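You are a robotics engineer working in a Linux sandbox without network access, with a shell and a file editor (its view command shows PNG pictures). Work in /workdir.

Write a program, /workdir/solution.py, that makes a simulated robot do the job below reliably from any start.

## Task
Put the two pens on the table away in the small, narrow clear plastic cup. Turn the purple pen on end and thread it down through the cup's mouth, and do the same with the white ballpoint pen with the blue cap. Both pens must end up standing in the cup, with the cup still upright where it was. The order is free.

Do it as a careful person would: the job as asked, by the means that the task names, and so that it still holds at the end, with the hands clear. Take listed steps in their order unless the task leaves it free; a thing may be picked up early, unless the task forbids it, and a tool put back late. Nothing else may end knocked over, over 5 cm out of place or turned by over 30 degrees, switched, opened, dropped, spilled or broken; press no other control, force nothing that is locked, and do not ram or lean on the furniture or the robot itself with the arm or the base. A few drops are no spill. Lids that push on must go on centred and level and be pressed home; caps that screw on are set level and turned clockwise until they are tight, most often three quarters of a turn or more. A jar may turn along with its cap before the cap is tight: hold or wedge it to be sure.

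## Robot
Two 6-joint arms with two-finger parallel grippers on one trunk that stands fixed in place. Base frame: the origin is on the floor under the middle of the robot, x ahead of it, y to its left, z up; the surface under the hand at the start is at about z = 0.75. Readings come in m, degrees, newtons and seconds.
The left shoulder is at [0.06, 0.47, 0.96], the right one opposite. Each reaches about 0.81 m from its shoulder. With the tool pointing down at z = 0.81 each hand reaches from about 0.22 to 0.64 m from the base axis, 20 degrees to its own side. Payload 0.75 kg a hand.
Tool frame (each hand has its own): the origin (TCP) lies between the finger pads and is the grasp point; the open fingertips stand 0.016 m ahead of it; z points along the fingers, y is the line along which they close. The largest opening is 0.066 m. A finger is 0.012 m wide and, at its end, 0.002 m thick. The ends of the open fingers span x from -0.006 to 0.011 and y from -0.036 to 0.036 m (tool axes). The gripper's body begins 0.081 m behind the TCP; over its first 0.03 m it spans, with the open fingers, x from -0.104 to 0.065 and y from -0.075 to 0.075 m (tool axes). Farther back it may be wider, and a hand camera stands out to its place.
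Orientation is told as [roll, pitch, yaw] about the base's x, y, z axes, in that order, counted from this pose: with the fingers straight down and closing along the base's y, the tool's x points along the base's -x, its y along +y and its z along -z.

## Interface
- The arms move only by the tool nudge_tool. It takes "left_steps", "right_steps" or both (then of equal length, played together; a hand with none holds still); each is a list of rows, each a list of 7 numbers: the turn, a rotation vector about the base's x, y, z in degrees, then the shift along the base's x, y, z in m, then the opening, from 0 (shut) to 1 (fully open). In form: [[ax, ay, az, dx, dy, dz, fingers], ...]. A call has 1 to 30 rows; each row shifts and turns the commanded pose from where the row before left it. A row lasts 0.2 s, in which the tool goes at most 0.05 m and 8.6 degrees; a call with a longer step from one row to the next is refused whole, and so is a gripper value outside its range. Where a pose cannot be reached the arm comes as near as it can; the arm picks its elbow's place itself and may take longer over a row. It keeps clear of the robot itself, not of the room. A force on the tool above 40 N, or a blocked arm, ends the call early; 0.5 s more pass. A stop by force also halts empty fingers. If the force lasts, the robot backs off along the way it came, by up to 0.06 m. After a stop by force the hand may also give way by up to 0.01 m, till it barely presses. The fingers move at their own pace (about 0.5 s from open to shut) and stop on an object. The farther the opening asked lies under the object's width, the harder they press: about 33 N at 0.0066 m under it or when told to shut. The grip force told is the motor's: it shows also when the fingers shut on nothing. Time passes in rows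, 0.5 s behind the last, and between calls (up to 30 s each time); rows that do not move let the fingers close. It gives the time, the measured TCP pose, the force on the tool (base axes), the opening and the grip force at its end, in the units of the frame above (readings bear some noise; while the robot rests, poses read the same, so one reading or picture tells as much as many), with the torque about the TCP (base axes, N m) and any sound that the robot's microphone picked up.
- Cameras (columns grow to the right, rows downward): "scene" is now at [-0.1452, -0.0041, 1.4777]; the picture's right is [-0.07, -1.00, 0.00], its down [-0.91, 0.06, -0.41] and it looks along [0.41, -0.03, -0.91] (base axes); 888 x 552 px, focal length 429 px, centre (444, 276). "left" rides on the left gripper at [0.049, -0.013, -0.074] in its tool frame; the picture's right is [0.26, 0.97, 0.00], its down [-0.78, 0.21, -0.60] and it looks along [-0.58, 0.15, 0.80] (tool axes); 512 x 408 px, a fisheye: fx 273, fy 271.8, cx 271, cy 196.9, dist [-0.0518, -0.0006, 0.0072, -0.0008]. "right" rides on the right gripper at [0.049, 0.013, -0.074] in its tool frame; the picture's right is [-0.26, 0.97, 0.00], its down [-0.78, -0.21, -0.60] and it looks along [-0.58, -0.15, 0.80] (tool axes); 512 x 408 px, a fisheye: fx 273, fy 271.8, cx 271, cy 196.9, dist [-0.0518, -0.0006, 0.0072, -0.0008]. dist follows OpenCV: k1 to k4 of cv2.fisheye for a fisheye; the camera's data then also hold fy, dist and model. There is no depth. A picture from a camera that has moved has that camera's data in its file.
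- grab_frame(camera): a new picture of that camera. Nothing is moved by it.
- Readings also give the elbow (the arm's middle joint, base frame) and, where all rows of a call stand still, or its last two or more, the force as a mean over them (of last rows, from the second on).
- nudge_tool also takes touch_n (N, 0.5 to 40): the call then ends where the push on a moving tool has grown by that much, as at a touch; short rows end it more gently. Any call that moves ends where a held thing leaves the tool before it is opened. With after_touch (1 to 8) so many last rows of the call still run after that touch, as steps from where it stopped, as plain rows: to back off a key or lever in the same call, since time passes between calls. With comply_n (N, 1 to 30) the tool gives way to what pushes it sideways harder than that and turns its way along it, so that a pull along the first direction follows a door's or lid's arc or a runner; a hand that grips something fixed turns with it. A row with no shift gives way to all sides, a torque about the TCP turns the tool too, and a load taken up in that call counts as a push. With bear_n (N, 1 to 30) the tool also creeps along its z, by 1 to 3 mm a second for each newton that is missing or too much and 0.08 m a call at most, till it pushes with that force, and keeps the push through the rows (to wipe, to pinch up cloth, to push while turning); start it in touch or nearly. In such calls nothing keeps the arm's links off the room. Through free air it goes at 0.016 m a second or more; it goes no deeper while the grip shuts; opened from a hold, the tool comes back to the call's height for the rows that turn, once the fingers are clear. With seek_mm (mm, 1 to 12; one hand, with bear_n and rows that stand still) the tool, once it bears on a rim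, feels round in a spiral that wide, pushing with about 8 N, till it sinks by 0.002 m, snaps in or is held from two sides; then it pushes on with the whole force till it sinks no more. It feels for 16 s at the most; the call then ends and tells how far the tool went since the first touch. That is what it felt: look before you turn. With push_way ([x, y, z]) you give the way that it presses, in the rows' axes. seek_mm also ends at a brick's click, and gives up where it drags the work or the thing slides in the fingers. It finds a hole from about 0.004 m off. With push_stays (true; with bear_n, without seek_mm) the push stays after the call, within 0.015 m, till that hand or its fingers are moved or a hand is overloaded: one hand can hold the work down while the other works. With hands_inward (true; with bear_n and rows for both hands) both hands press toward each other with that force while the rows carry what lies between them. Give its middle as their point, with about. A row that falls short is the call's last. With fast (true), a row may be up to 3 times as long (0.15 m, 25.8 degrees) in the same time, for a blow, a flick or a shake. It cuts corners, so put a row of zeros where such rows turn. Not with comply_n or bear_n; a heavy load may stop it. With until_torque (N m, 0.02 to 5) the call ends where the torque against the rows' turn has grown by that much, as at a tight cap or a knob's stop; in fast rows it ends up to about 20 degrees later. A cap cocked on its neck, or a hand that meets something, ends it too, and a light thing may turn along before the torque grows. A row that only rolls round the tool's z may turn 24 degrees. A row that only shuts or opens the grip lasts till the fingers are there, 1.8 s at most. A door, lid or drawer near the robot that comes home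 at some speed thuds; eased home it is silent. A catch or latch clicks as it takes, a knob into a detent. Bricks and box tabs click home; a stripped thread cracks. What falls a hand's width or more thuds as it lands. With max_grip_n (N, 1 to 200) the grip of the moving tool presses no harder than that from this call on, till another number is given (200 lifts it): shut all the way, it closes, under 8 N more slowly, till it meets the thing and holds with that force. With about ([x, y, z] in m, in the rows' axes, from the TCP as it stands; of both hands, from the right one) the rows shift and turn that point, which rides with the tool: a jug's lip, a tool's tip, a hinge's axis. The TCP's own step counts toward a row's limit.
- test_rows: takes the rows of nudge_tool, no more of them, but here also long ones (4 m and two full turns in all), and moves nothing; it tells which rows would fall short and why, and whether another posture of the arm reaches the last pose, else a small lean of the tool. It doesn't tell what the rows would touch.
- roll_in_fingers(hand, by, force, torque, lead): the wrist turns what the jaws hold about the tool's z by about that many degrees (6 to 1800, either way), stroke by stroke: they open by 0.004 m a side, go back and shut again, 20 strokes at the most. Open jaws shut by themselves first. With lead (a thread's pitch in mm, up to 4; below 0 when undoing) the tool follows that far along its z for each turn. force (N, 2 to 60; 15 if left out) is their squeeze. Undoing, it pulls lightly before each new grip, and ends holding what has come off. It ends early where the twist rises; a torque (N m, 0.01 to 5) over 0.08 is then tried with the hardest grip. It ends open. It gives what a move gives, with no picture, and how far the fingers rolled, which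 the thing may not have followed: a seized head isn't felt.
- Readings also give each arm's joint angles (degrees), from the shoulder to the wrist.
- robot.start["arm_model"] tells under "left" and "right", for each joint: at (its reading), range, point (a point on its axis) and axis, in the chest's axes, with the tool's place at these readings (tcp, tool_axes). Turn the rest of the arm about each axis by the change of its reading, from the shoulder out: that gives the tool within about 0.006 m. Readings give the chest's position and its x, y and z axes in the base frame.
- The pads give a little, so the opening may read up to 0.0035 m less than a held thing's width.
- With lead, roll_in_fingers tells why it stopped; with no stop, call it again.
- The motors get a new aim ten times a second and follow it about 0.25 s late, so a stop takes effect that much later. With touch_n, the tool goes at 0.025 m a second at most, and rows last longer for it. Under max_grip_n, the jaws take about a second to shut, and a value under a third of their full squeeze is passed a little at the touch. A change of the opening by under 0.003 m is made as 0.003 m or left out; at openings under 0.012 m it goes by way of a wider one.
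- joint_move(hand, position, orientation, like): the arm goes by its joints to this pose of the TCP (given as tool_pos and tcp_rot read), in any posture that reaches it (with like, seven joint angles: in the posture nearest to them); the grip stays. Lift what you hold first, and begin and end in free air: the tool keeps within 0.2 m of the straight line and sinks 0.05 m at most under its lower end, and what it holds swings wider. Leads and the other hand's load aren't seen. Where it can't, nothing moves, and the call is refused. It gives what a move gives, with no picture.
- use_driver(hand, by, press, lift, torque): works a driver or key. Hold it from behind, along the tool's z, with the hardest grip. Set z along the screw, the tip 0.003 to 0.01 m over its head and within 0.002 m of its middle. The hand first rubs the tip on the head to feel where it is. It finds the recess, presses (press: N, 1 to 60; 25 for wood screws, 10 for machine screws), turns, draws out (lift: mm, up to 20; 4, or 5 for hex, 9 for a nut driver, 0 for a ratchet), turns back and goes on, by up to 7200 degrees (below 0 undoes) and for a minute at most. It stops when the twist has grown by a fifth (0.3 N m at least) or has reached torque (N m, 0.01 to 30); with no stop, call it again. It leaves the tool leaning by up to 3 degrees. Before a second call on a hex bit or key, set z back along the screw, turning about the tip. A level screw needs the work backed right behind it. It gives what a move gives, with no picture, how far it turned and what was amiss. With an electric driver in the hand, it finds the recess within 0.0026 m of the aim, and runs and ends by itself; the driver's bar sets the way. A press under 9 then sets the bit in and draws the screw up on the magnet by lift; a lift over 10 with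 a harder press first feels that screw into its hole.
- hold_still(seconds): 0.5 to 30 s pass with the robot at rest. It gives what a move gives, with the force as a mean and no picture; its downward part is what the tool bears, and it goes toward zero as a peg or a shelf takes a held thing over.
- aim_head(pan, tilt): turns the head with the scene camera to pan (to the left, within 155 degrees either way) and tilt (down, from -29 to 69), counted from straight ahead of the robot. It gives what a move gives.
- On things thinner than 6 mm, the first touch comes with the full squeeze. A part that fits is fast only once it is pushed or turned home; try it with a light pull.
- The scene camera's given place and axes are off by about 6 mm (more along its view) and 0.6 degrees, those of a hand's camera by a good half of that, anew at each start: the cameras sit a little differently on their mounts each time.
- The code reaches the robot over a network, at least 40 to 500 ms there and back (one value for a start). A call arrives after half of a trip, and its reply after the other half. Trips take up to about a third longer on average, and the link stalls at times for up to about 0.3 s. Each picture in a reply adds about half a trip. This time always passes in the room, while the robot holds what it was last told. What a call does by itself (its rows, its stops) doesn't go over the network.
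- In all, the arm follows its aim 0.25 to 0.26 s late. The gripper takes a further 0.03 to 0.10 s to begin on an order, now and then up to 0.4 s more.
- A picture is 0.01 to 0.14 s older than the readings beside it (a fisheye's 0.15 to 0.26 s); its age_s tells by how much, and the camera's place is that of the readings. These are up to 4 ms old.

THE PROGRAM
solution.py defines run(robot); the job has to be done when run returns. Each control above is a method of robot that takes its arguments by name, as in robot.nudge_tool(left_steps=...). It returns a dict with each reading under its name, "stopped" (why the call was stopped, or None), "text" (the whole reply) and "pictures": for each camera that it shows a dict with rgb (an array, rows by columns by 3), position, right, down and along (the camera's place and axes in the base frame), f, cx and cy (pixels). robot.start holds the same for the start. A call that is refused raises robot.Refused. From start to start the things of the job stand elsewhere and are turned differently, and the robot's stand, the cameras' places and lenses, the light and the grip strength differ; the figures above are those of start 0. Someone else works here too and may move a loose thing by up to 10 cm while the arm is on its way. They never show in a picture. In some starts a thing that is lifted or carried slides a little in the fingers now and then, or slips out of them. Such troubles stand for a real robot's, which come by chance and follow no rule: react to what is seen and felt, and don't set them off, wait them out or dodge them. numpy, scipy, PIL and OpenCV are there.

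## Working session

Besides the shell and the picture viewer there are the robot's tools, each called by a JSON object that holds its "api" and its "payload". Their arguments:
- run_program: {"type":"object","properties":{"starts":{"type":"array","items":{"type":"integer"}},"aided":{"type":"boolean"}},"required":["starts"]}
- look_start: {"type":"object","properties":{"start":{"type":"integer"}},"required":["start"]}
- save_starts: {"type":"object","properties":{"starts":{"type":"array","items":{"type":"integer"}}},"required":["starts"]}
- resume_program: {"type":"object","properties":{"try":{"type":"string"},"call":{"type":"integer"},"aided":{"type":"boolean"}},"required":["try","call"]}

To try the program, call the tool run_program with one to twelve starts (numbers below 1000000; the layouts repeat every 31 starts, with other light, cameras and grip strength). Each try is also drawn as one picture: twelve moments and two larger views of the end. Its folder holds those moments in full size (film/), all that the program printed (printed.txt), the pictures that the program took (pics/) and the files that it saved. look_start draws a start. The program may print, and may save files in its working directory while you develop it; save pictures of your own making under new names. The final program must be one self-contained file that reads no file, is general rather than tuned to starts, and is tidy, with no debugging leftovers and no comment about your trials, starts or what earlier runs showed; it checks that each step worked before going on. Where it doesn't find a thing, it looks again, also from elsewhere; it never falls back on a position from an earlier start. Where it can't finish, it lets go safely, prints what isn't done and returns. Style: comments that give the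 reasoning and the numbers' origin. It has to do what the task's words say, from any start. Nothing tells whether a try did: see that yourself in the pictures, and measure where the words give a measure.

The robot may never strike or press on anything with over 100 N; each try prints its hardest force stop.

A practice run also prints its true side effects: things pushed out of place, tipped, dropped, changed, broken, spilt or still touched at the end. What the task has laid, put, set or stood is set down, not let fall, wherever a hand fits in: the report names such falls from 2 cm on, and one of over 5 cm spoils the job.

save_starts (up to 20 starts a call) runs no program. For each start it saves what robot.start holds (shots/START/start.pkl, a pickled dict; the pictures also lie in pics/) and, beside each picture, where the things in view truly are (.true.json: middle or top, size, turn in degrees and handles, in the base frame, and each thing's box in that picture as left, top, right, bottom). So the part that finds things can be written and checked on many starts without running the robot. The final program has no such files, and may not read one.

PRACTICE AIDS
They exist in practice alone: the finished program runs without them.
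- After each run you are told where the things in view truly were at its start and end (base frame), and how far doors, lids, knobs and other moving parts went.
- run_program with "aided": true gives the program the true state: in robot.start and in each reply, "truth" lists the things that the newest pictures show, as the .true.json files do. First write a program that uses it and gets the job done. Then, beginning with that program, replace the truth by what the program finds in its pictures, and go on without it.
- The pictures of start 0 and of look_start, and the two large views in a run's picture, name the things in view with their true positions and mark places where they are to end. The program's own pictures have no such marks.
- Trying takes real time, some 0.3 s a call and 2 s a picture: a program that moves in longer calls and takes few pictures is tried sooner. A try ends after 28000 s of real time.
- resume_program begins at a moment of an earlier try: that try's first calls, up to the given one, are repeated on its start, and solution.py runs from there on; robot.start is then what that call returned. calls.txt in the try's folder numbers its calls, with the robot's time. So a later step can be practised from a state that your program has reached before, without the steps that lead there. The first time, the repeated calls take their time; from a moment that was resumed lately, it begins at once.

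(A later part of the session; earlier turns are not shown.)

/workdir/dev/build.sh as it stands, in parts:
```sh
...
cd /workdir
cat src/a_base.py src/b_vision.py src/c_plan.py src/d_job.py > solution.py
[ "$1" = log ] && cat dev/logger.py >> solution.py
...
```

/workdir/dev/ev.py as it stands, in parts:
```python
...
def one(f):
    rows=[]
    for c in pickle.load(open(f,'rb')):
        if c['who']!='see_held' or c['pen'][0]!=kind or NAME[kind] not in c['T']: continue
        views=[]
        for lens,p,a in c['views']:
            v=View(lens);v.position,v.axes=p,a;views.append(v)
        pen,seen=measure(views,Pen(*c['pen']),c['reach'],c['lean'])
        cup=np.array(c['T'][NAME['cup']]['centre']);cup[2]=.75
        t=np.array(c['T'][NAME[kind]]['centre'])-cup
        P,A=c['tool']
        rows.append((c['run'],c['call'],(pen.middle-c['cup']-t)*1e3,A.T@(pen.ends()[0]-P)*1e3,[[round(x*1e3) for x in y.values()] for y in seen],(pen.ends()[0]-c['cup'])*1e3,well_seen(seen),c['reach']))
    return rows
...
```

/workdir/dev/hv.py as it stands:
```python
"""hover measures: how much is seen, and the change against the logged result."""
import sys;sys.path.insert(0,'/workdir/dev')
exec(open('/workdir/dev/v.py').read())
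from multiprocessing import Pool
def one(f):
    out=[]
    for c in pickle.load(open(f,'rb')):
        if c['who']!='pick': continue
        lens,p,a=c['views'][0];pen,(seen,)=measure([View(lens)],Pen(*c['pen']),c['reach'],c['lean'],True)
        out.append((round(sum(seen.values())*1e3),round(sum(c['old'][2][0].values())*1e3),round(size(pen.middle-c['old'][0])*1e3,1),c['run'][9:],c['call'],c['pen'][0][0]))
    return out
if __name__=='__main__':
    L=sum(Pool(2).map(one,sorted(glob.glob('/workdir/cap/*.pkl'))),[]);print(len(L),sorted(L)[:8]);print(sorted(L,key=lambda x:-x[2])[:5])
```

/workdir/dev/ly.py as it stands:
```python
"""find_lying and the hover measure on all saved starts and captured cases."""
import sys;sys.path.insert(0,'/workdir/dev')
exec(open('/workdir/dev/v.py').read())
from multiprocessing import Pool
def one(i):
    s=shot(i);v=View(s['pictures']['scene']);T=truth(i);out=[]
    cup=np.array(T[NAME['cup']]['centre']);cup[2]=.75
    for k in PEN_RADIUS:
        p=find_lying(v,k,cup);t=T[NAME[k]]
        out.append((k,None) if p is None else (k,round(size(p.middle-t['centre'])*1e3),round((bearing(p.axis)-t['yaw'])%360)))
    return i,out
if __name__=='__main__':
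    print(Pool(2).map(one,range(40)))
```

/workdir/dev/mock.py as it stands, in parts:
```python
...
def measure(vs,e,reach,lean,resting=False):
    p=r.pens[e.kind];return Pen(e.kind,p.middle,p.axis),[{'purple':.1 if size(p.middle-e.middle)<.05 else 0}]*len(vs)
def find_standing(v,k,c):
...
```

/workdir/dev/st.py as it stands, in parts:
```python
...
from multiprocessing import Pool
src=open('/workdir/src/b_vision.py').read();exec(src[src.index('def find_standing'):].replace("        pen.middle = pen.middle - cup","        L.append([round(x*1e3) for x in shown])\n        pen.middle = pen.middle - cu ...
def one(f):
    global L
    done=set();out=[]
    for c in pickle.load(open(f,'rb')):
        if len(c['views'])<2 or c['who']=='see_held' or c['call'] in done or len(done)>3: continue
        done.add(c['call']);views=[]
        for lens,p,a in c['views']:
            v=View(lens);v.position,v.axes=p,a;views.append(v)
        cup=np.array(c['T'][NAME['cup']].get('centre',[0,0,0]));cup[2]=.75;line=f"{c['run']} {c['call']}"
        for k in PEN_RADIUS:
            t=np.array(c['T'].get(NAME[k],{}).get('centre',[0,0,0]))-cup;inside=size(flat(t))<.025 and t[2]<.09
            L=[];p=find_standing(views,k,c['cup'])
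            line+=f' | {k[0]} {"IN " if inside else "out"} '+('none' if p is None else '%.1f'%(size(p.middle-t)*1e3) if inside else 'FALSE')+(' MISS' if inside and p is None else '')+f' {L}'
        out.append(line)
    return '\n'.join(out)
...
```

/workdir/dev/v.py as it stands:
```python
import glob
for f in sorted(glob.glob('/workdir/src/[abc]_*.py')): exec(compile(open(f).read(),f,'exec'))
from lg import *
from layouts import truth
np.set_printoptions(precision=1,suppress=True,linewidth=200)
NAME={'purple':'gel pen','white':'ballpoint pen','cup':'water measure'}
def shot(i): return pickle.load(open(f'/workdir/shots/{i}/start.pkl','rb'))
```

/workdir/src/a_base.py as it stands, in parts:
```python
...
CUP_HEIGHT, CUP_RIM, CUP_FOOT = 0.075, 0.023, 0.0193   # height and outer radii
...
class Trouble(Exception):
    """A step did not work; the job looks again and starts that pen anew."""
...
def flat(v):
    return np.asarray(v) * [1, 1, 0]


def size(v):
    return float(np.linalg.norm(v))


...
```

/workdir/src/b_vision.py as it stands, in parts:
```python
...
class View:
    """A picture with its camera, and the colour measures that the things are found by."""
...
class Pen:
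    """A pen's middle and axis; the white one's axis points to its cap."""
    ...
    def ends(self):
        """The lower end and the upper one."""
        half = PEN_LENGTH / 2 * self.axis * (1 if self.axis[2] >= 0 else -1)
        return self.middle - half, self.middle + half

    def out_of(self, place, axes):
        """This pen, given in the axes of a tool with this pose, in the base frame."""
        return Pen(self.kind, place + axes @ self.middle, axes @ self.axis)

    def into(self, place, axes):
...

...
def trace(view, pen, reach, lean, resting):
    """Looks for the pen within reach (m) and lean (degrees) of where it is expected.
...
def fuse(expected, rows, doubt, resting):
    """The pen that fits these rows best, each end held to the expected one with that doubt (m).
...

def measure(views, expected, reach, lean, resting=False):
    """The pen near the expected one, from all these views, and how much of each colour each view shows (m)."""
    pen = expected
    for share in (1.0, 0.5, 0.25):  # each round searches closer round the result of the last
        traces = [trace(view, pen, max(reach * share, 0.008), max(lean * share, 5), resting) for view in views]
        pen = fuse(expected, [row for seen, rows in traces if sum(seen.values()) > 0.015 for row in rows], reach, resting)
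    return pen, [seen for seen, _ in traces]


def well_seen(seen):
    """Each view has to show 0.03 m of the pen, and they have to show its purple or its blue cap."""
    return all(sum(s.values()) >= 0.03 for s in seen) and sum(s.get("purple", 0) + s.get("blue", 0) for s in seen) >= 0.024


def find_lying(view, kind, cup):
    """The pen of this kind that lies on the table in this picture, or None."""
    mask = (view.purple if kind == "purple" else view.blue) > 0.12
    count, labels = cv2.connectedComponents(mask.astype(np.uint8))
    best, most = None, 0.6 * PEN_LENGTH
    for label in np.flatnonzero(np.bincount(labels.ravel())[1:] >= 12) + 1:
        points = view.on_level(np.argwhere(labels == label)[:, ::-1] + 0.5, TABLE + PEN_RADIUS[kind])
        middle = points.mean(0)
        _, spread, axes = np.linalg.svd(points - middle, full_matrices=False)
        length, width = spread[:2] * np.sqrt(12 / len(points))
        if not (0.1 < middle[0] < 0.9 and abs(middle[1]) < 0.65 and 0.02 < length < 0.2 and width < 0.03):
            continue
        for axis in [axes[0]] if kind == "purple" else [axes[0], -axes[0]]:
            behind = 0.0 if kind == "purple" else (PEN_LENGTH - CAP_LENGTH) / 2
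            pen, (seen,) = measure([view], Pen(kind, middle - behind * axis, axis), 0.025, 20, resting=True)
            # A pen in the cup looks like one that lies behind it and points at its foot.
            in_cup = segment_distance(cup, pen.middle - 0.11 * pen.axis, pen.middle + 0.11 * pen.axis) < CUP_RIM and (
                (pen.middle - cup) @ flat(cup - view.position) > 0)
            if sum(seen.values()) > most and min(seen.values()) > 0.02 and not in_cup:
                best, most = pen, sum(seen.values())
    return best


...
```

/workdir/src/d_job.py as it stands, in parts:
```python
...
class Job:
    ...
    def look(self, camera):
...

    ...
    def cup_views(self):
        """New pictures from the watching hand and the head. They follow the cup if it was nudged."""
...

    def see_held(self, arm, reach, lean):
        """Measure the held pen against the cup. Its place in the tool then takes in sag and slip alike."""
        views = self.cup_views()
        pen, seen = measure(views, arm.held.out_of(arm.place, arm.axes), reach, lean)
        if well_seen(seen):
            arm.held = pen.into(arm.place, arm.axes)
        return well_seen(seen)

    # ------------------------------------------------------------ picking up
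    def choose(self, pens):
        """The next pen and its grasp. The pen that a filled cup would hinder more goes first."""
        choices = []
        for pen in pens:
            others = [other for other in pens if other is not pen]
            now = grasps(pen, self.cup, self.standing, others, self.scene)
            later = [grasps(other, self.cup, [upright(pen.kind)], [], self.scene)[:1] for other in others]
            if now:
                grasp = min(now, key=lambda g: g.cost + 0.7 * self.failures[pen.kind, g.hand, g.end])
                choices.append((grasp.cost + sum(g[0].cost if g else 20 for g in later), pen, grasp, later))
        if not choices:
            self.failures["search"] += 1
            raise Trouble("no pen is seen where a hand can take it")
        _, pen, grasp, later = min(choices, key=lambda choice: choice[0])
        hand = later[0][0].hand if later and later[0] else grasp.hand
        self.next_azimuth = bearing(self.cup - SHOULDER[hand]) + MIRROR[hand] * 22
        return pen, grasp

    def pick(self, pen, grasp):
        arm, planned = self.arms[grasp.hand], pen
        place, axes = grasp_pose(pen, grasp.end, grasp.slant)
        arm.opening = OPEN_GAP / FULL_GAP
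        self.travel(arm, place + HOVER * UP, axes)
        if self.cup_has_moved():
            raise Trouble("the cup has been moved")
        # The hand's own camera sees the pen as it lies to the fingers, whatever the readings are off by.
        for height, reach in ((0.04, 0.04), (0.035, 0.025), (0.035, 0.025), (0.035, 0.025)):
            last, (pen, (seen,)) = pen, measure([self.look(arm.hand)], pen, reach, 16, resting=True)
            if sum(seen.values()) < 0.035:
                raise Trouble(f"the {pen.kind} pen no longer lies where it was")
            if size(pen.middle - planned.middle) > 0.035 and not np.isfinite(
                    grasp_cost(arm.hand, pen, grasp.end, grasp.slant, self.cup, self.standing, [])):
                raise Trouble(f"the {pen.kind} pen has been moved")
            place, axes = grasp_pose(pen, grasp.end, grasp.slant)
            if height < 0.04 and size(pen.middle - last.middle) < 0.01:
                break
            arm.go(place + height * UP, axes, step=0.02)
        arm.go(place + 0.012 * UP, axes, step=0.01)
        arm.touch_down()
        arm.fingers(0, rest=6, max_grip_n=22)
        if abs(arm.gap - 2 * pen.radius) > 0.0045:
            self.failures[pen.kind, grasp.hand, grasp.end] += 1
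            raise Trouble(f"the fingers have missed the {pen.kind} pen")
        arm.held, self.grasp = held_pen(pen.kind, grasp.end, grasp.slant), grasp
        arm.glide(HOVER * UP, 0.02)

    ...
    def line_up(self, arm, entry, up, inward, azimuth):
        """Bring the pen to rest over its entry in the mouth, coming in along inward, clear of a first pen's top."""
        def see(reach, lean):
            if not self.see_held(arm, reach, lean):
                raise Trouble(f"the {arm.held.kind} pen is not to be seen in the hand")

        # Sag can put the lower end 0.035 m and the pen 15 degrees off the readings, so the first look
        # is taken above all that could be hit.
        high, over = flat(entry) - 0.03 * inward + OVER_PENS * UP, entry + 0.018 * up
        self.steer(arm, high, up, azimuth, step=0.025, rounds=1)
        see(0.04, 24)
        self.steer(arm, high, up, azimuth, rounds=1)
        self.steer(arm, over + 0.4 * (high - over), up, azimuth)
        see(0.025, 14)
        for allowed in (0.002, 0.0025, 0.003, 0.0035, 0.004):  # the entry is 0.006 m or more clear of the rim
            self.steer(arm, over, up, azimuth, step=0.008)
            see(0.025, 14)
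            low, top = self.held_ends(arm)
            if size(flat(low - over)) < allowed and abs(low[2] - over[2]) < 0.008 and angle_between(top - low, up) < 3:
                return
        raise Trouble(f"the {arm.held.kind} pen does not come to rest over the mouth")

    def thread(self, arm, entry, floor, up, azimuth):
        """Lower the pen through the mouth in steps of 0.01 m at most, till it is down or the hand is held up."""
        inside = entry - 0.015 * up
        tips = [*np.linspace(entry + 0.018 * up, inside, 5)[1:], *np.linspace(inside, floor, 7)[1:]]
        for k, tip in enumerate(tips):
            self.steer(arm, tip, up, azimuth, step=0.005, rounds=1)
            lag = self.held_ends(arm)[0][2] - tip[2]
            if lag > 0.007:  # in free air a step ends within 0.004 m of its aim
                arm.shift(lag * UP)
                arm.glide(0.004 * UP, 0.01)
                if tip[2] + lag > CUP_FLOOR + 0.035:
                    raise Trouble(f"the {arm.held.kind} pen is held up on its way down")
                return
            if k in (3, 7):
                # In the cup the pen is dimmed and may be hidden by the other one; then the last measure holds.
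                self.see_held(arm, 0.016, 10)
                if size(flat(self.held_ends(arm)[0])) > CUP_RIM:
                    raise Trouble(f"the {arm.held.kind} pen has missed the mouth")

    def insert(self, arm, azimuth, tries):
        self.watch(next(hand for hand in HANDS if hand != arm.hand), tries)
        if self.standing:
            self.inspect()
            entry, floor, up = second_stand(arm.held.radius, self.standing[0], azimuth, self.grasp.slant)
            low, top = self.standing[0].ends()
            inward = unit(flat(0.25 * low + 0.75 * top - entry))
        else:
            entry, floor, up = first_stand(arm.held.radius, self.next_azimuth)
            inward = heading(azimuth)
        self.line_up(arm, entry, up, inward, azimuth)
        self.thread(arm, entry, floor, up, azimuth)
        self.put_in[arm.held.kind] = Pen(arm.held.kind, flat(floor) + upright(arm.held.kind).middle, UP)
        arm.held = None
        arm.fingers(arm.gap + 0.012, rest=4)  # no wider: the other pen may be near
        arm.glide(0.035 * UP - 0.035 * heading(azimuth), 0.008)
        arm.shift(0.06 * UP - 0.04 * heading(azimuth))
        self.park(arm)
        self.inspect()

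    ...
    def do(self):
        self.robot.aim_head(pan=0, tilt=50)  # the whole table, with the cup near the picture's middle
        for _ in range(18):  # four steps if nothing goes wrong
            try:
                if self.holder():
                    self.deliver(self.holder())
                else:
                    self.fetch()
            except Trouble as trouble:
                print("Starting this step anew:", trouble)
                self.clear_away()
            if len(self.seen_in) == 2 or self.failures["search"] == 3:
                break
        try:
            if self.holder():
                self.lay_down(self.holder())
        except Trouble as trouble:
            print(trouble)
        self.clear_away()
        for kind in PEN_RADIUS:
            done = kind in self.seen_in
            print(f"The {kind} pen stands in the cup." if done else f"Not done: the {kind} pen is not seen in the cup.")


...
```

View /workdir/pics/a.png

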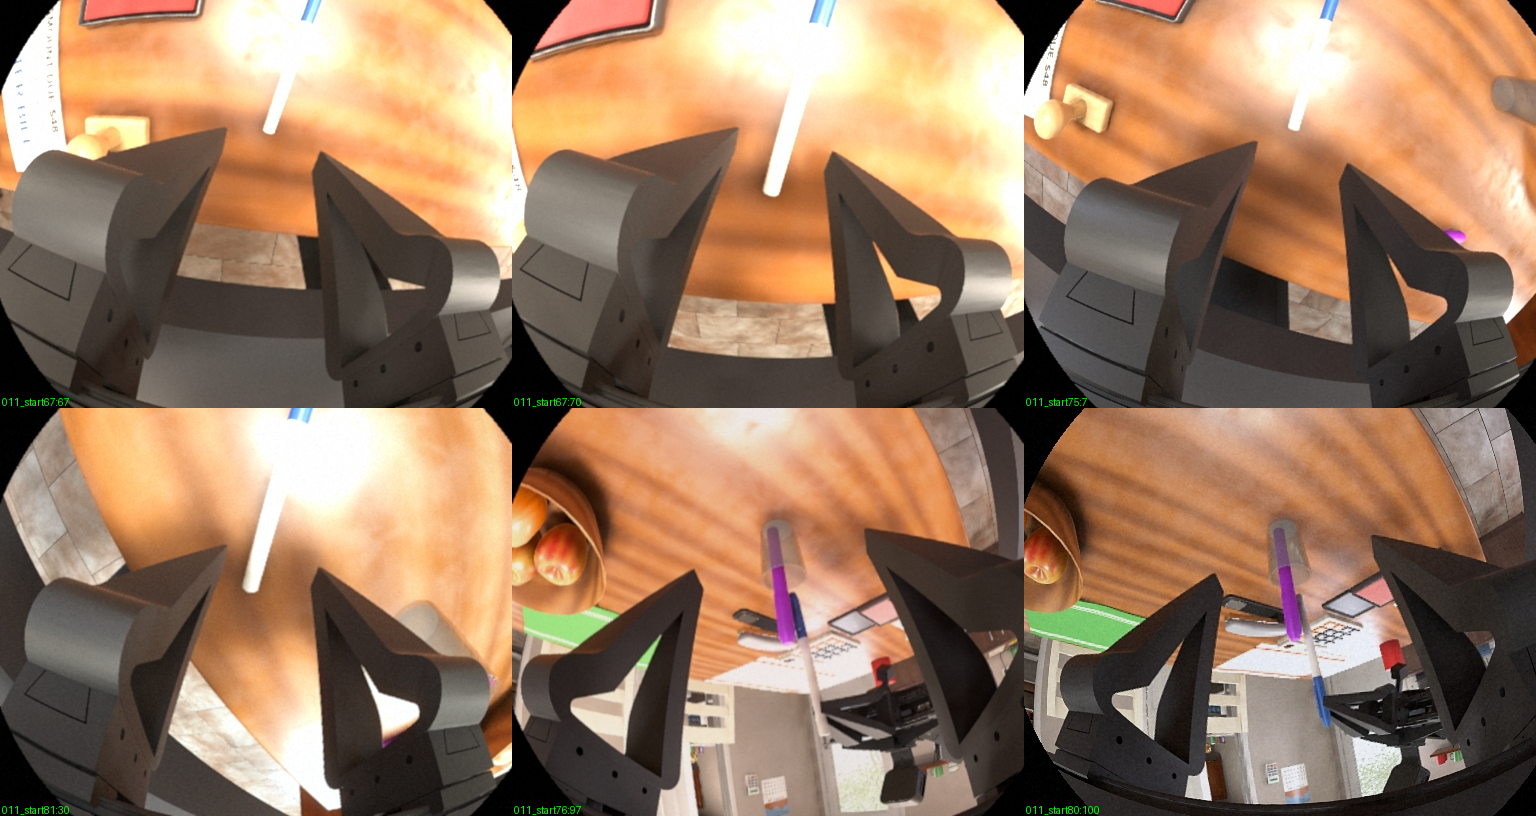

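```bash
cd /workdir && python3 - <<'E'
p='src/b_vision.py';s=open(p).read()
a=s.index("def measure(");b=s.index("def find_lying(")
s=s[:a]+'''def measure(views, expected, reach, lean, resting=False):
    """The pen near the expected one, from all these views, and how much of each colour each view shows (m).

    Behind a held pen lies the room, with white bars of its own: there a view counts only if it shows the cap."""
    pen = expected
    for share in (1.0, 0.5, 0.25):  # each round searches closer round the result of the last
        traces = [trace(view, pen, max(reach * share, 0.008), max(lean * share, 5), resting) for view in views]
        good = [(seen, rows) for seen, rows in traces if sum(seen.values()) and (resting or seen.get("blue", 1))]
        pen = fuse(expected, [row for _, rows in good for row in rows], reach, resting)
    return pen, [seen for seen, _ in good]


'''+s[b:]
s=s.replace("""            pen, (seen,) = measure([view], Pen(kind, middle - behind * axis, axis), 0.025, 20, resting=True)
""","""            pen, seen = measure([view], Pen(kind, middle - behind * axis, axis), 0.025, 20, resting=True)
""")
s=s.replace("""            if sum(seen.values()) > most and min(seen.values()) > 0.02 and not in_cup:
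                best, most = pen, sum(seen.values())
""","""            if seen and sum(seen[0].values()) > most and min(seen[0].values()) > 0.02 and not in_cup:
                best, most = pen, sum(seen[0].values())
""")
s=s.replace('"""The pen near the expected one, from all these views, and how much of each colour each view shows (m).','"""The pen near the expected one, and for each view that shows it, how much of each colour (m).')
open(p,'w').write(s)

p='src/d_job.py';s=open(p).read()
a=s.index("    def see_held(");b=s.index("    # ------------------------------------------------------------ picking up")
s=s[:a]+'''    def see_held(self, arm, reach, lean, views_needed, weight):
        """Measure the held pen against the cup. Its place in the tool then takes in sag and slip alike."""
        pen, seen = measure(self.cup_views(), arm.held.out_of(arm.place, arm.axes), reach, lean)
        if len(seen) < views_needed:
            raise Trouble(f"the {pen.kind} pen is not to be seen in the hand")
        old, new = arm.held, pen.into(arm.place, arm.axes)
        arm.held = Pen(pen.kind, old.middle + weight * (new.middle - old.middle), old.axis + weight * (new.axis - old.axis))

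'''+s[b:]
s=s.replace("""            last, (pen, (seen,)) = pen, measure([self.look(arm.hand)], pen, reach, 16, resting=True)
            if sum(seen.values()) < 0.035:
                raise Trouble(f"the {pen.kind} pen no longer lies where it was")
""","""            last, (pen, seen) = pen, measure([self.look(arm.hand)], pen, reach, 16, resting=True)
            if not seen:
                self.failures[pen.kind, grasp.hand, grasp.end] += 1
                raise Trouble(f"the {pen.kind} pen is not seen where it lay")
""")
s=s.replace('''        """The next pen and its grasp. The pen that a filled cup would hinder more goes first."""
''','''        """The next pen and its grasp.

        The pen that a filled cup would hinder more goes first; else the white one, which the purple one would hide."""
''')
s=s.replace("""                choices.append((grasp.cost + sum(g[0].cost if g else 20 for g in later), pen, grasp, later))
""","""                cost = grasp.cost + sum(g[0].cost if g else 20 for g in later) + (pen.kind == "purple")
                choices.append((cost, pen, grasp, later))
""")
a=s.index("        def see(reach, lean):");b=s.index("        # Sag can put")
s=s[:a]+s[b:]
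s=s.replace("        see(0.04, 24)\n","        self.see_held(arm, 0.04, 24, views_needed=2, weight=1)\n")
s=s.replace("        see(0.025, 14)\n        for allowed","        self.see_held(arm, 0.025, 14, views_needed=2, weight=1)\n        for allowed")
s=s.replace("            see(0.025, 14)\n","""            # Down here the first pen may hide this one from a camera. The looks scatter by 0.002 m, so they are averaged.
            self.see_held(arm, 0.016, 8, views_needed=1, weight=0.6)
""")
s=s.replace("""            if lag > 0.007:  # in free air a step ends within 0.004 m of its aim
""","""            if lag > 0.007 and arm.push > 8:  # more than the joints' friction accounts for
""")
a=s.index("            if k in (3, 7):");b=s.index("    def insert(")
s=s[:a]+'''            if k == 3:  # only a check: in the cup, the readings tell the pen's place better than the cameras
                pen, seen = measure(self.cup_views(), arm.held.out_of(arm.place, arm.axes), 0.025, 10)
                if len(seen) == 2 and size(flat(pen.ends()[0] - self.cup)) > CUP_RIM:
                    raise Trouble(f"the {pen.kind} pen has missed the mouth")

'''+s[b:]
s=s.replace("for _ in range(18):","for _ in range(30):")
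open(p,'w').write(s)

p='dev/ev.py';s=open(p).read()
s=s.replace("well_seen(seen)","len(seen)==2").replace("c['who']!='see_held'","c['who'] not in('see_held','thread')")
open(p,'w').write(s)
p='dev/hv.py';s=open(p).read()
s=s.replace("pen,(seen,)=measure([View(lens)],Pen(*c['pen']),c['reach'],c['lean'],True)","pen,seen=measure([View(lens)],Pen(*c['pen']),c['reach'],c['lean'],True);seen=(seen+[{}])[0]")
open(p,'w').write(s)
p='dev/mock.py';s=open(p).read()
s=s.replace("[{'purple':.1 if size(p.middle-e.middle)<.05 else 0}]*len(vs)","[{'purple':.1}]*len(vs)*int(size(p.middle-e.middle)<.05)")
open(p,'w').write(s)
p='dev/st.py';s=open(p).read()
s=s.replace("c['who']=='see_held'","c['who'] in('see_held','thread')")
open(p,'w').write(s)
E
python3 dev/ev.py white 011_start76 011_start65 | tail -26 | grep -v "^011_start[678][0-9] 5 unseen 0"; python3 dev/st.py 011 | grep -E "MISS|FALSE|IN  [4-9]"; python3 dev/ly.py | grep -c None
```

```text
011_start67 117 | p IN  0.8 [[69, 72]] | w IN  4.2 [[0, 0], [24, 75]]
011_start71 115 | p IN  1.7 [[72, 72]] | w IN  none MISS [[0, 0], [0, 0]]
011_start71 133 | p IN  4.4 [[54, 72]] | w IN  2.0 [[0, 0], [72, 51]]
0
numpy/_core/fromnumeric.py:3860: RuntimeWarning: Mean of empty slice.
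  return _methods._mean(a, axis=axis, dtype=dtype,
numpy/_core/_methods.py:144: RuntimeWarning: invalid value encountered in scalar divide
  ret = ret.dtype.type(ret / rcount)
Traceback (most recent call last):
  File "/workdir/dev/ev.py", line 25, in <module>
    print(rows[0][0],len(rows),'unseen',sum(not r[6] for r in rows),'err',np.array([np.mean(e),max(e)]),'jit',np.array([np.mean(j),max(j)]),'white',np.mean([[s[-1] for s in r[4]] for r in near],0))
                                                                                                                                   ~~~^^^
ValueError: max() iterable argument is empty
```

```bash
cd /workdir && ls && wc -l src/*.py && cat dev/build.sh && cat dev/ev.py
```

```text
__pycache__
cap
dev
pics
runs
shots
solution.py
src
start0
  273 src/a_base.py
  375 src/b_vision.py
  213 src/c_plan.py
  361 src/d_job.py
 1222 total
#!/bin/sh
cd /workdir
cat src/a_base.py src/b_vision.py src/c_plan.py src/d_job.py > solution.py
[ "$1" = log ] && cat dev/logger.py >> solution.py
python3 -m py_compile solution.py && wc -l solution.py
"""ev.py [kind]: the present measure() on the captured held-pen cases: error of the middle, jitter of the tip in the tool."""
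import sys;sys.path.insert(0,'/workdir/dev')
exec(open('/workdir/dev/v.py').read())
from multiprocessing import Pool
kind=sys.argv[1] if len(sys.argv)>1 else 'white';verbose=len(sys.argv)>2
def one(f):
    rows=[]
    for c in pickle.load(open(f,'rb')):
        if c['who'] not in('see_held','thread') or c['pen'][0]!=kind or NAME[kind] not in c['T']: continue
        views=[]
        for lens,p,a in c['views']:
            v=View(lens);v.position,v.axes=p,a;views.append(v)
        pen,seen=measure(views,Pen(*c['pen']),c['reach'],c['lean'])
        cup=np.array(c['T'][NAME['cup']]['centre']);cup[2]=.75
        t=np.array(c['T'][NAME[kind]]['centre'])-cup
        P,A=c['tool']
        rows.append((c['run'],c['call'],(pen.middle-c['cup']-t)*1e3,A.T@(pen.ends()[0]-P)*1e3,[[round(x*1e3) for x in y.values()] for y in seen],(pen.ends()[0]-c['cup'])*1e3,len(seen)==2,c['reach']))
    return rows
if __name__=='__main__':
    allr=Pool(2).map(one,sorted(glob.glob('/workdir/cap/*.pkl')));E=[];J=[]
    for rows in allr:
        if not rows: continue
        near=[r for r in rows if r[7]<.03 and r[6]]
        j=[size(a[3]-b[3]) for a,b in zip(near,near[1:]) if b[1]-a[1]<9];e=[size(r[2]) for r in near];E+=e;J+=j
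        print(rows[0][0],len(rows),'unseen',sum(not r[6] for r in rows),'err',np.array([np.mean(e),max(e)]),'jit',np.array([np.mean(j),max(j)]),'white',np.mean([[s[-1] for s in r[4]] for r in near],0))
        if verbose and rows[0][0] in sys.argv:
            for r in rows: print('   ',*r[1:6])
    print('ALL err %.2f %.2f jit %.2f %.2f'%(np.mean(E),np.percentile(E,95),np.mean(J),np.percentile(J,95)))
```

```bash
cd /workdir && cat src/a_base.py
```

```text
import collections
import copy
import functools
import itertools

import cv2
import numpy as np
from scipy import ndimage
from scipy.optimize import least_squares
from scipy.spatial.transform import Rotation

# ---------------------------------------------------------------- measures (m, degrees, N)
TABLE = 0.75
UP = np.array([0.0, 0.0, 1.0])
HANDS = ("left", "right")
FULL_GAP = 0.066          # the gripper's largest opening
FINGER_AHEAD = 0.016      # fingertips ahead of the TCP
PEN_LENGTH, CAP_LENGTH = 0.145, 0.052
PEN_RADIUS = {"purple": 0.0075, "white": 0.0045}
CUP_HEIGHT, CUP_RIM, CUP_FOOT = 0.075, 0.023, 0.0193   # height and outer radii
CUP_FLOOR, CUP_WALL = 0.0035, 0.002                    # thicknesses, the wall's rounded up
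CLUTTER = TABLE + 0.09    # stamp, bowl and stapler all end below this height


class Trouble(Exception):
    """A step did not work; the job looks again and starts that pen anew."""


# ---------------------------------------------------------------- geometry
def turn(vector):
    """Rotation matrix of a rotation vector in degrees."""
    return Rotation.from_rotvec(np.radians(vector)).as_matrix()


def rotvec(matrix):
    return np.degrees(Rotation.from_matrix(matrix).as_rotvec())


def rot_x(deg):
    c, s = np.cos(np.radians(deg)), np.sin(np.radians(deg))
    return np.array([[1, 0, 0], [0, c, -s], [0, s, c]])


def rot_y(deg):
    c, s = np.cos(np.radians(deg)), np.sin(np.radians(deg))
    return np.array([[c, 0, s], [0, 1, 0], [-s, 0, c]])


def rot_z(deg):
    c, s = np.cos(np.radians(deg)), np.sin(np.radians(deg))
    return np.array([[c, -s, 0], [s, c, 0], [0, 0, 1]])


def unit(v):
    return v / np.maximum(np.linalg.norm(v, axis=-1, keepdims=True), 1e-12)


def flat(v):
    return np.asarray(v) * [1, 1, 0]


def size(v):
    return float(np.linalg.norm(v))


def bearing(v):
    return float(np.degrees(np.arctan2(v[1], v[0])))


def heading(deg):
    return rot_z(deg)[:, 0]


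def angle_between(a, b):
    return float(np.degrees(np.arccos(np.clip(unit(a) @ unit(b), -1, 1))))


def swing(a, b):
    """The shortest rotation that takes direction a to direction b."""
    return turn(unit(np.cross(a, b)) * angle_between(a, b))


def pointing(azimuth, down):
    """Tool axes for fingers that point along azimuth, so far below level, and close level."""
    return rot_z(azimuth) @ rot_y(down + 90)


def segment_distance(points, a, b):
    t = np.clip((points - a) @ (b - a) / ((b - a) @ (b - a)), 0, 1)
    return np.linalg.norm(points - a - t[..., None] * (b - a), axis=-1)


# ---------------------------------------------------------------- arm kinematics
# Link lengths and joint ranges are those of robot.start["arm_model"]; its third joint is fixed
# and is left out. The left arm's waist and roll joints count the other way round.
SHOULDER = {"left": np.array([0.06, 0.47, 0.96]), "right": np.array([0.06, -0.47, 0.96])}
MIRROR = {"left": -1, "right": 1}
UPPER_ARM, FOREARM, WRIST_TO_TCP = np.array([0.06, 0.0, 0.3]), 0.3, 0.2
JOINT_LOW = np.array([-170, -104, 2, -170, -105, -170.0])
JOINT_HIGH = np.array([170, 70, 178, 170, 126, 170.0])
# Friction holds a joint that is to turn back till its command has gone this far, by commands against readings.
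# It is rounded down, since too much would overshoot. The shoulder's play is 0.02 m at the fingers.
JOINT_PLAY = np.array([0.27, 1.85, 0.7, 0.2, 0.4, 0.3])


def forward(hand, q):
    """TCP place and tool axes at these joint angles."""
    m = MIRROR[hand]
    axes = rot_z(m * q[0]) @ rot_y(q[1])
    elbow = SHOULDER[hand] + axes @ UPPER_ARM
    axes = axes @ rot_y(q[2] - 90)
    wrist = elbow + FOREARM * axes[:, 0]
    axes = axes @ rot_x(m * q[3]) @ rot_y(q[4]) @ rot_x(m * q[5]) @ rot_y(90)
    return wrist + WRIST_TO_TCP * axes[:, 2], axes


def inverse(hand, place, axes):
    """Joint angles with the elbow up and the wrist bent to its positive side, or None.

    Rows cannot take the wrist through its straight position, so all postures keep to that side."""
    m = MIRROR[hand]
    wrist = place - WRIST_TO_TCP * axes[:, 2] - SHOULDER[hand]
    upper = size(UPPER_ARM)
    cos_bend = (wrist @ wrist - upper ** 2 - FOREARM ** 2) / (2 * upper * FOREARM)
    if abs(cos_bend) > 1:
        return None
    bend, crank = np.arccos(cos_bend), np.arctan2(UPPER_ARM[0], UPPER_ARM[2])
    lean = np.arctan2(size(wrist[:2]), wrist[2]) - np.arctan2(FOREARM * np.sin(bend), upper + FOREARM * cos_bend)
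    shoulder, elbow = np.degrees([lean - crank, bend + crank])
    rest = (rot_z(bearing(wrist)) @ rot_y(shoulder + elbow - 90)).T @ axes @ rot_y(-90)
    roll = np.degrees(np.arctan2(rest[1, 0], -rest[2, 0]))
    rest = rot_x(-roll) @ rest
    pitch, spin = np.degrees([np.arctan2(-rest[2, 0], rest[0, 0]), np.arctan2(-rest[1, 2], rest[1, 1])])
    q = np.array([m * bearing(wrist), shoulder, elbow, m * roll, pitch, m * spin])
    return q if np.all(q >= JOINT_LOW) and np.all(q <= JOINT_HIGH) else None


def strain(hand, place, axes):
    """0 where the arm reaches this pose with room for corrections, 1 at the last that is allowed, else inf."""
    q = inverse(hand, place, axes)
    if q is None:
        return np.inf
    stretch = size(place - WRIST_TO_TCP * axes[:, 2] - SHOULDER[hand])  # the straight arm has 0.606
    worst = max(0, (stretch - 0.54) / 0.055, (25 - q[4]) / 13, 1 - (min(*(q - JOINT_LOW)[[1, 3, 5]], *(JOINT_HIGH - q)) - 4) / 14)
    return worst ** 2 if worst <= 1 else np.inf


# ---------------------------------------------------------------- one arm
class Arm:
    """Keeps book of the commanded pose (aim), which the rows of nudge_tool count from."""

    def __init__(self, robot, hand, readings):
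        self.robot, self.hand, self.readings = robot, hand, readings
        self.aim, self.aim_axes = self.place, self.axes
        self.opening = min(1.0, self.gap / FULL_GAP)
        self.held = None          # the pen in the fingers, in tool axes
        self.slack = np.zeros(6)  # where each joint's command stands in its play, from the middle

    @property
    def place(self):
        return np.array(self.readings[self.hand + "_tool_pos"])

    @property
    def axes(self):
        roll, pitch, yaw = self.readings[self.hand + "_tcp_rot"]
        return rot_z(yaw) @ rot_y(pitch) @ rot_x(roll) @ np.diag([-1.0, 1.0, -1.0])

    @property
    def joints(self):
        return np.delete(np.array(self.readings[self.hand + "_joint angles"], float), 2)

    @property
    def gap(self):
        return self.readings[self.hand + "_finger_gap"]

    @property
    def push(self):
        """The upward force on the tool."""
        return self.readings[self.hand + "_force"][2]

    def play(self, poses, step=0.04, rest=0, **options):
        """Command these (place, axes) poses one after the other, at most step and 8 degrees a row."""
        rows = []
        for place, axes in poses:
            twist, shift = rotvec(axes @ self.aim_axes.T), place - self.aim
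            n = int(max(size(shift) / step, size(twist) / 8)) + 1
            rows += [[*map(float, twist / n), *map(float, shift / n), self.opening]] * n
            start, end = inverse(self.hand, self.aim, self.aim_axes), inverse(self.hand, place, axes)
            if start is not None and end is not None:
                self.slack = np.clip(self.slack + end - start, -JOINT_PLAY / 2, JOINT_PLAY / 2)
            self.aim, self.aim_axes = place, axes
        rows += [[0.0] * 6 + [self.opening]] * rest
        for first in range(0, len(rows), 30):
            try:
                reply = self.robot.nudge_tool(**{self.hand + "_steps": rows[first:first + 30]}, **options)
                self.readings.update(reply)
                fault = reply["stopped"] or ("out of reach" if "out of reach" in reply["text"] else None)
            except self.robot.Refused as refusal:
                fault = str(refusal)
            if self.held is not None and self.gap < self.held.radius:
                self.held, fault = None, "the pen has slipped out"
            if fault:
                # After a stop the robot commands about the pose that it has got to.
                self.aim, self.aim_axes = self.place, self.axes
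                raise Trouble(f"{self.hand} arm: {fault}")

    def shift(self, by, step=0.03):
        self.play([(self.aim + by, self.aim_axes)], step)

    def glide(self, by, step, twist=np.zeros(3)):
        """Shift and turn with the joints' play taken up first, so that all of them start together."""
        poses = []
        place, axes = self.aim, self.aim_axes
        start, end = inverse(self.hand, place, axes), inverse(self.hand, place + by, turn(twist) @ axes)
        if start is not None and end is not None:
            taut = np.where(np.abs(end - start) > 0.07, np.sign(end - start) * JOINT_PLAY / 2, self.slack)
            place, axes = forward(self.hand, start + taut - self.slack)
            poses = [(place, axes)]
        self.play(poses + [(place + by, turn(twist) @ axes)], step, rest=1)

    def sweep(self, postures):
        """Move evenly in the joints through these postures: no joint runs into its end that way."""
        poses = []
        for start, end in zip(postures, postures[1:]):
            fine = [forward(self.hand, q) for q in np.linspace(start, end, 21)]
            # The fastest twentieth sets the pace: 0.035 m or 7.5 degrees a row, and 9 degrees in a joint.
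            pace = max(max(size(b[0] - a[0]) / 0.035, size(rotvec(b[1] @ a[1].T)) / 7.5) for a, b in zip(fine, fine[1:]))
            n = int(max(20 * pace, np.abs(end - start).max() / 9)) + 1
            poses += [forward(self.hand, q) for q in np.linspace(start, end, n + 1)[1:]]
        self.play(poses, rest=1)

    def joint_move(self, place, axes):
        roll_pitch_yaw = Rotation.from_matrix(axes @ np.diag([-1.0, 1.0, -1.0])).as_euler("xyz", degrees=True)
        q = inverse(self.hand, place, axes)
        like = {} if q is None else {"like": np.insert(q, 2, 0).tolist()}
        try:
            self.readings.update(self.robot.joint_move(
                hand=self.hand, position=place.tolist(), orientation=roll_pitch_yaw.tolist(), **like))
        except self.robot.Refused as refusal:
            raise Trouble(f"{self.hand} arm: {refusal}")
        self.aim, self.aim_axes = self.place, self.axes

    def go(self, place, axes, point=np.zeros(3), step=0.015, rounds=2):
        """Bring the readings to this pose; what counts is point (tool axes).

        The tool rests some millimetres off its command, so what is missing is added to that."""
        for _ in range(rounds):
            miss = place + axes @ point - self.place - self.axes @ point
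            twist = rotvec(axes @ self.axes.T)
            if size(miss) < 0.0015 and size(twist) < 1.2:
                break
            if size(self.aim - self.place) > 0.05:
                raise Trouble(f"{self.hand} arm: it does not follow")
            self.glide(place - self.place, step, twist)

    def fingers(self, gap, rest=3, **options):
        self.opening = float(min(1.0, gap / FULL_GAP))
        self.play([], rest=rest, **options)

    def touch_down(self):
        """Sink in small steps till the table pushes back, then ease off.

        On the way down the joints' friction reads as a push of 4 to 8 N, so the table's push is counted
        from the last step on which the tool still sank. Each step beyond the touch adds about 3 N."""
        free = 8.0
        for _ in range(18):
            height = self.place[2]
            self.glide(-0.0025 * UP, 0.01)
            if self.place[2] < height - 0.0012:
                free = np.clip(self.push, 4, 14)
            if self.push > free + 6:
                return self.shift(0.0035 * UP)
        raise Trouble(f"{self.hand} arm: no table felt")
```

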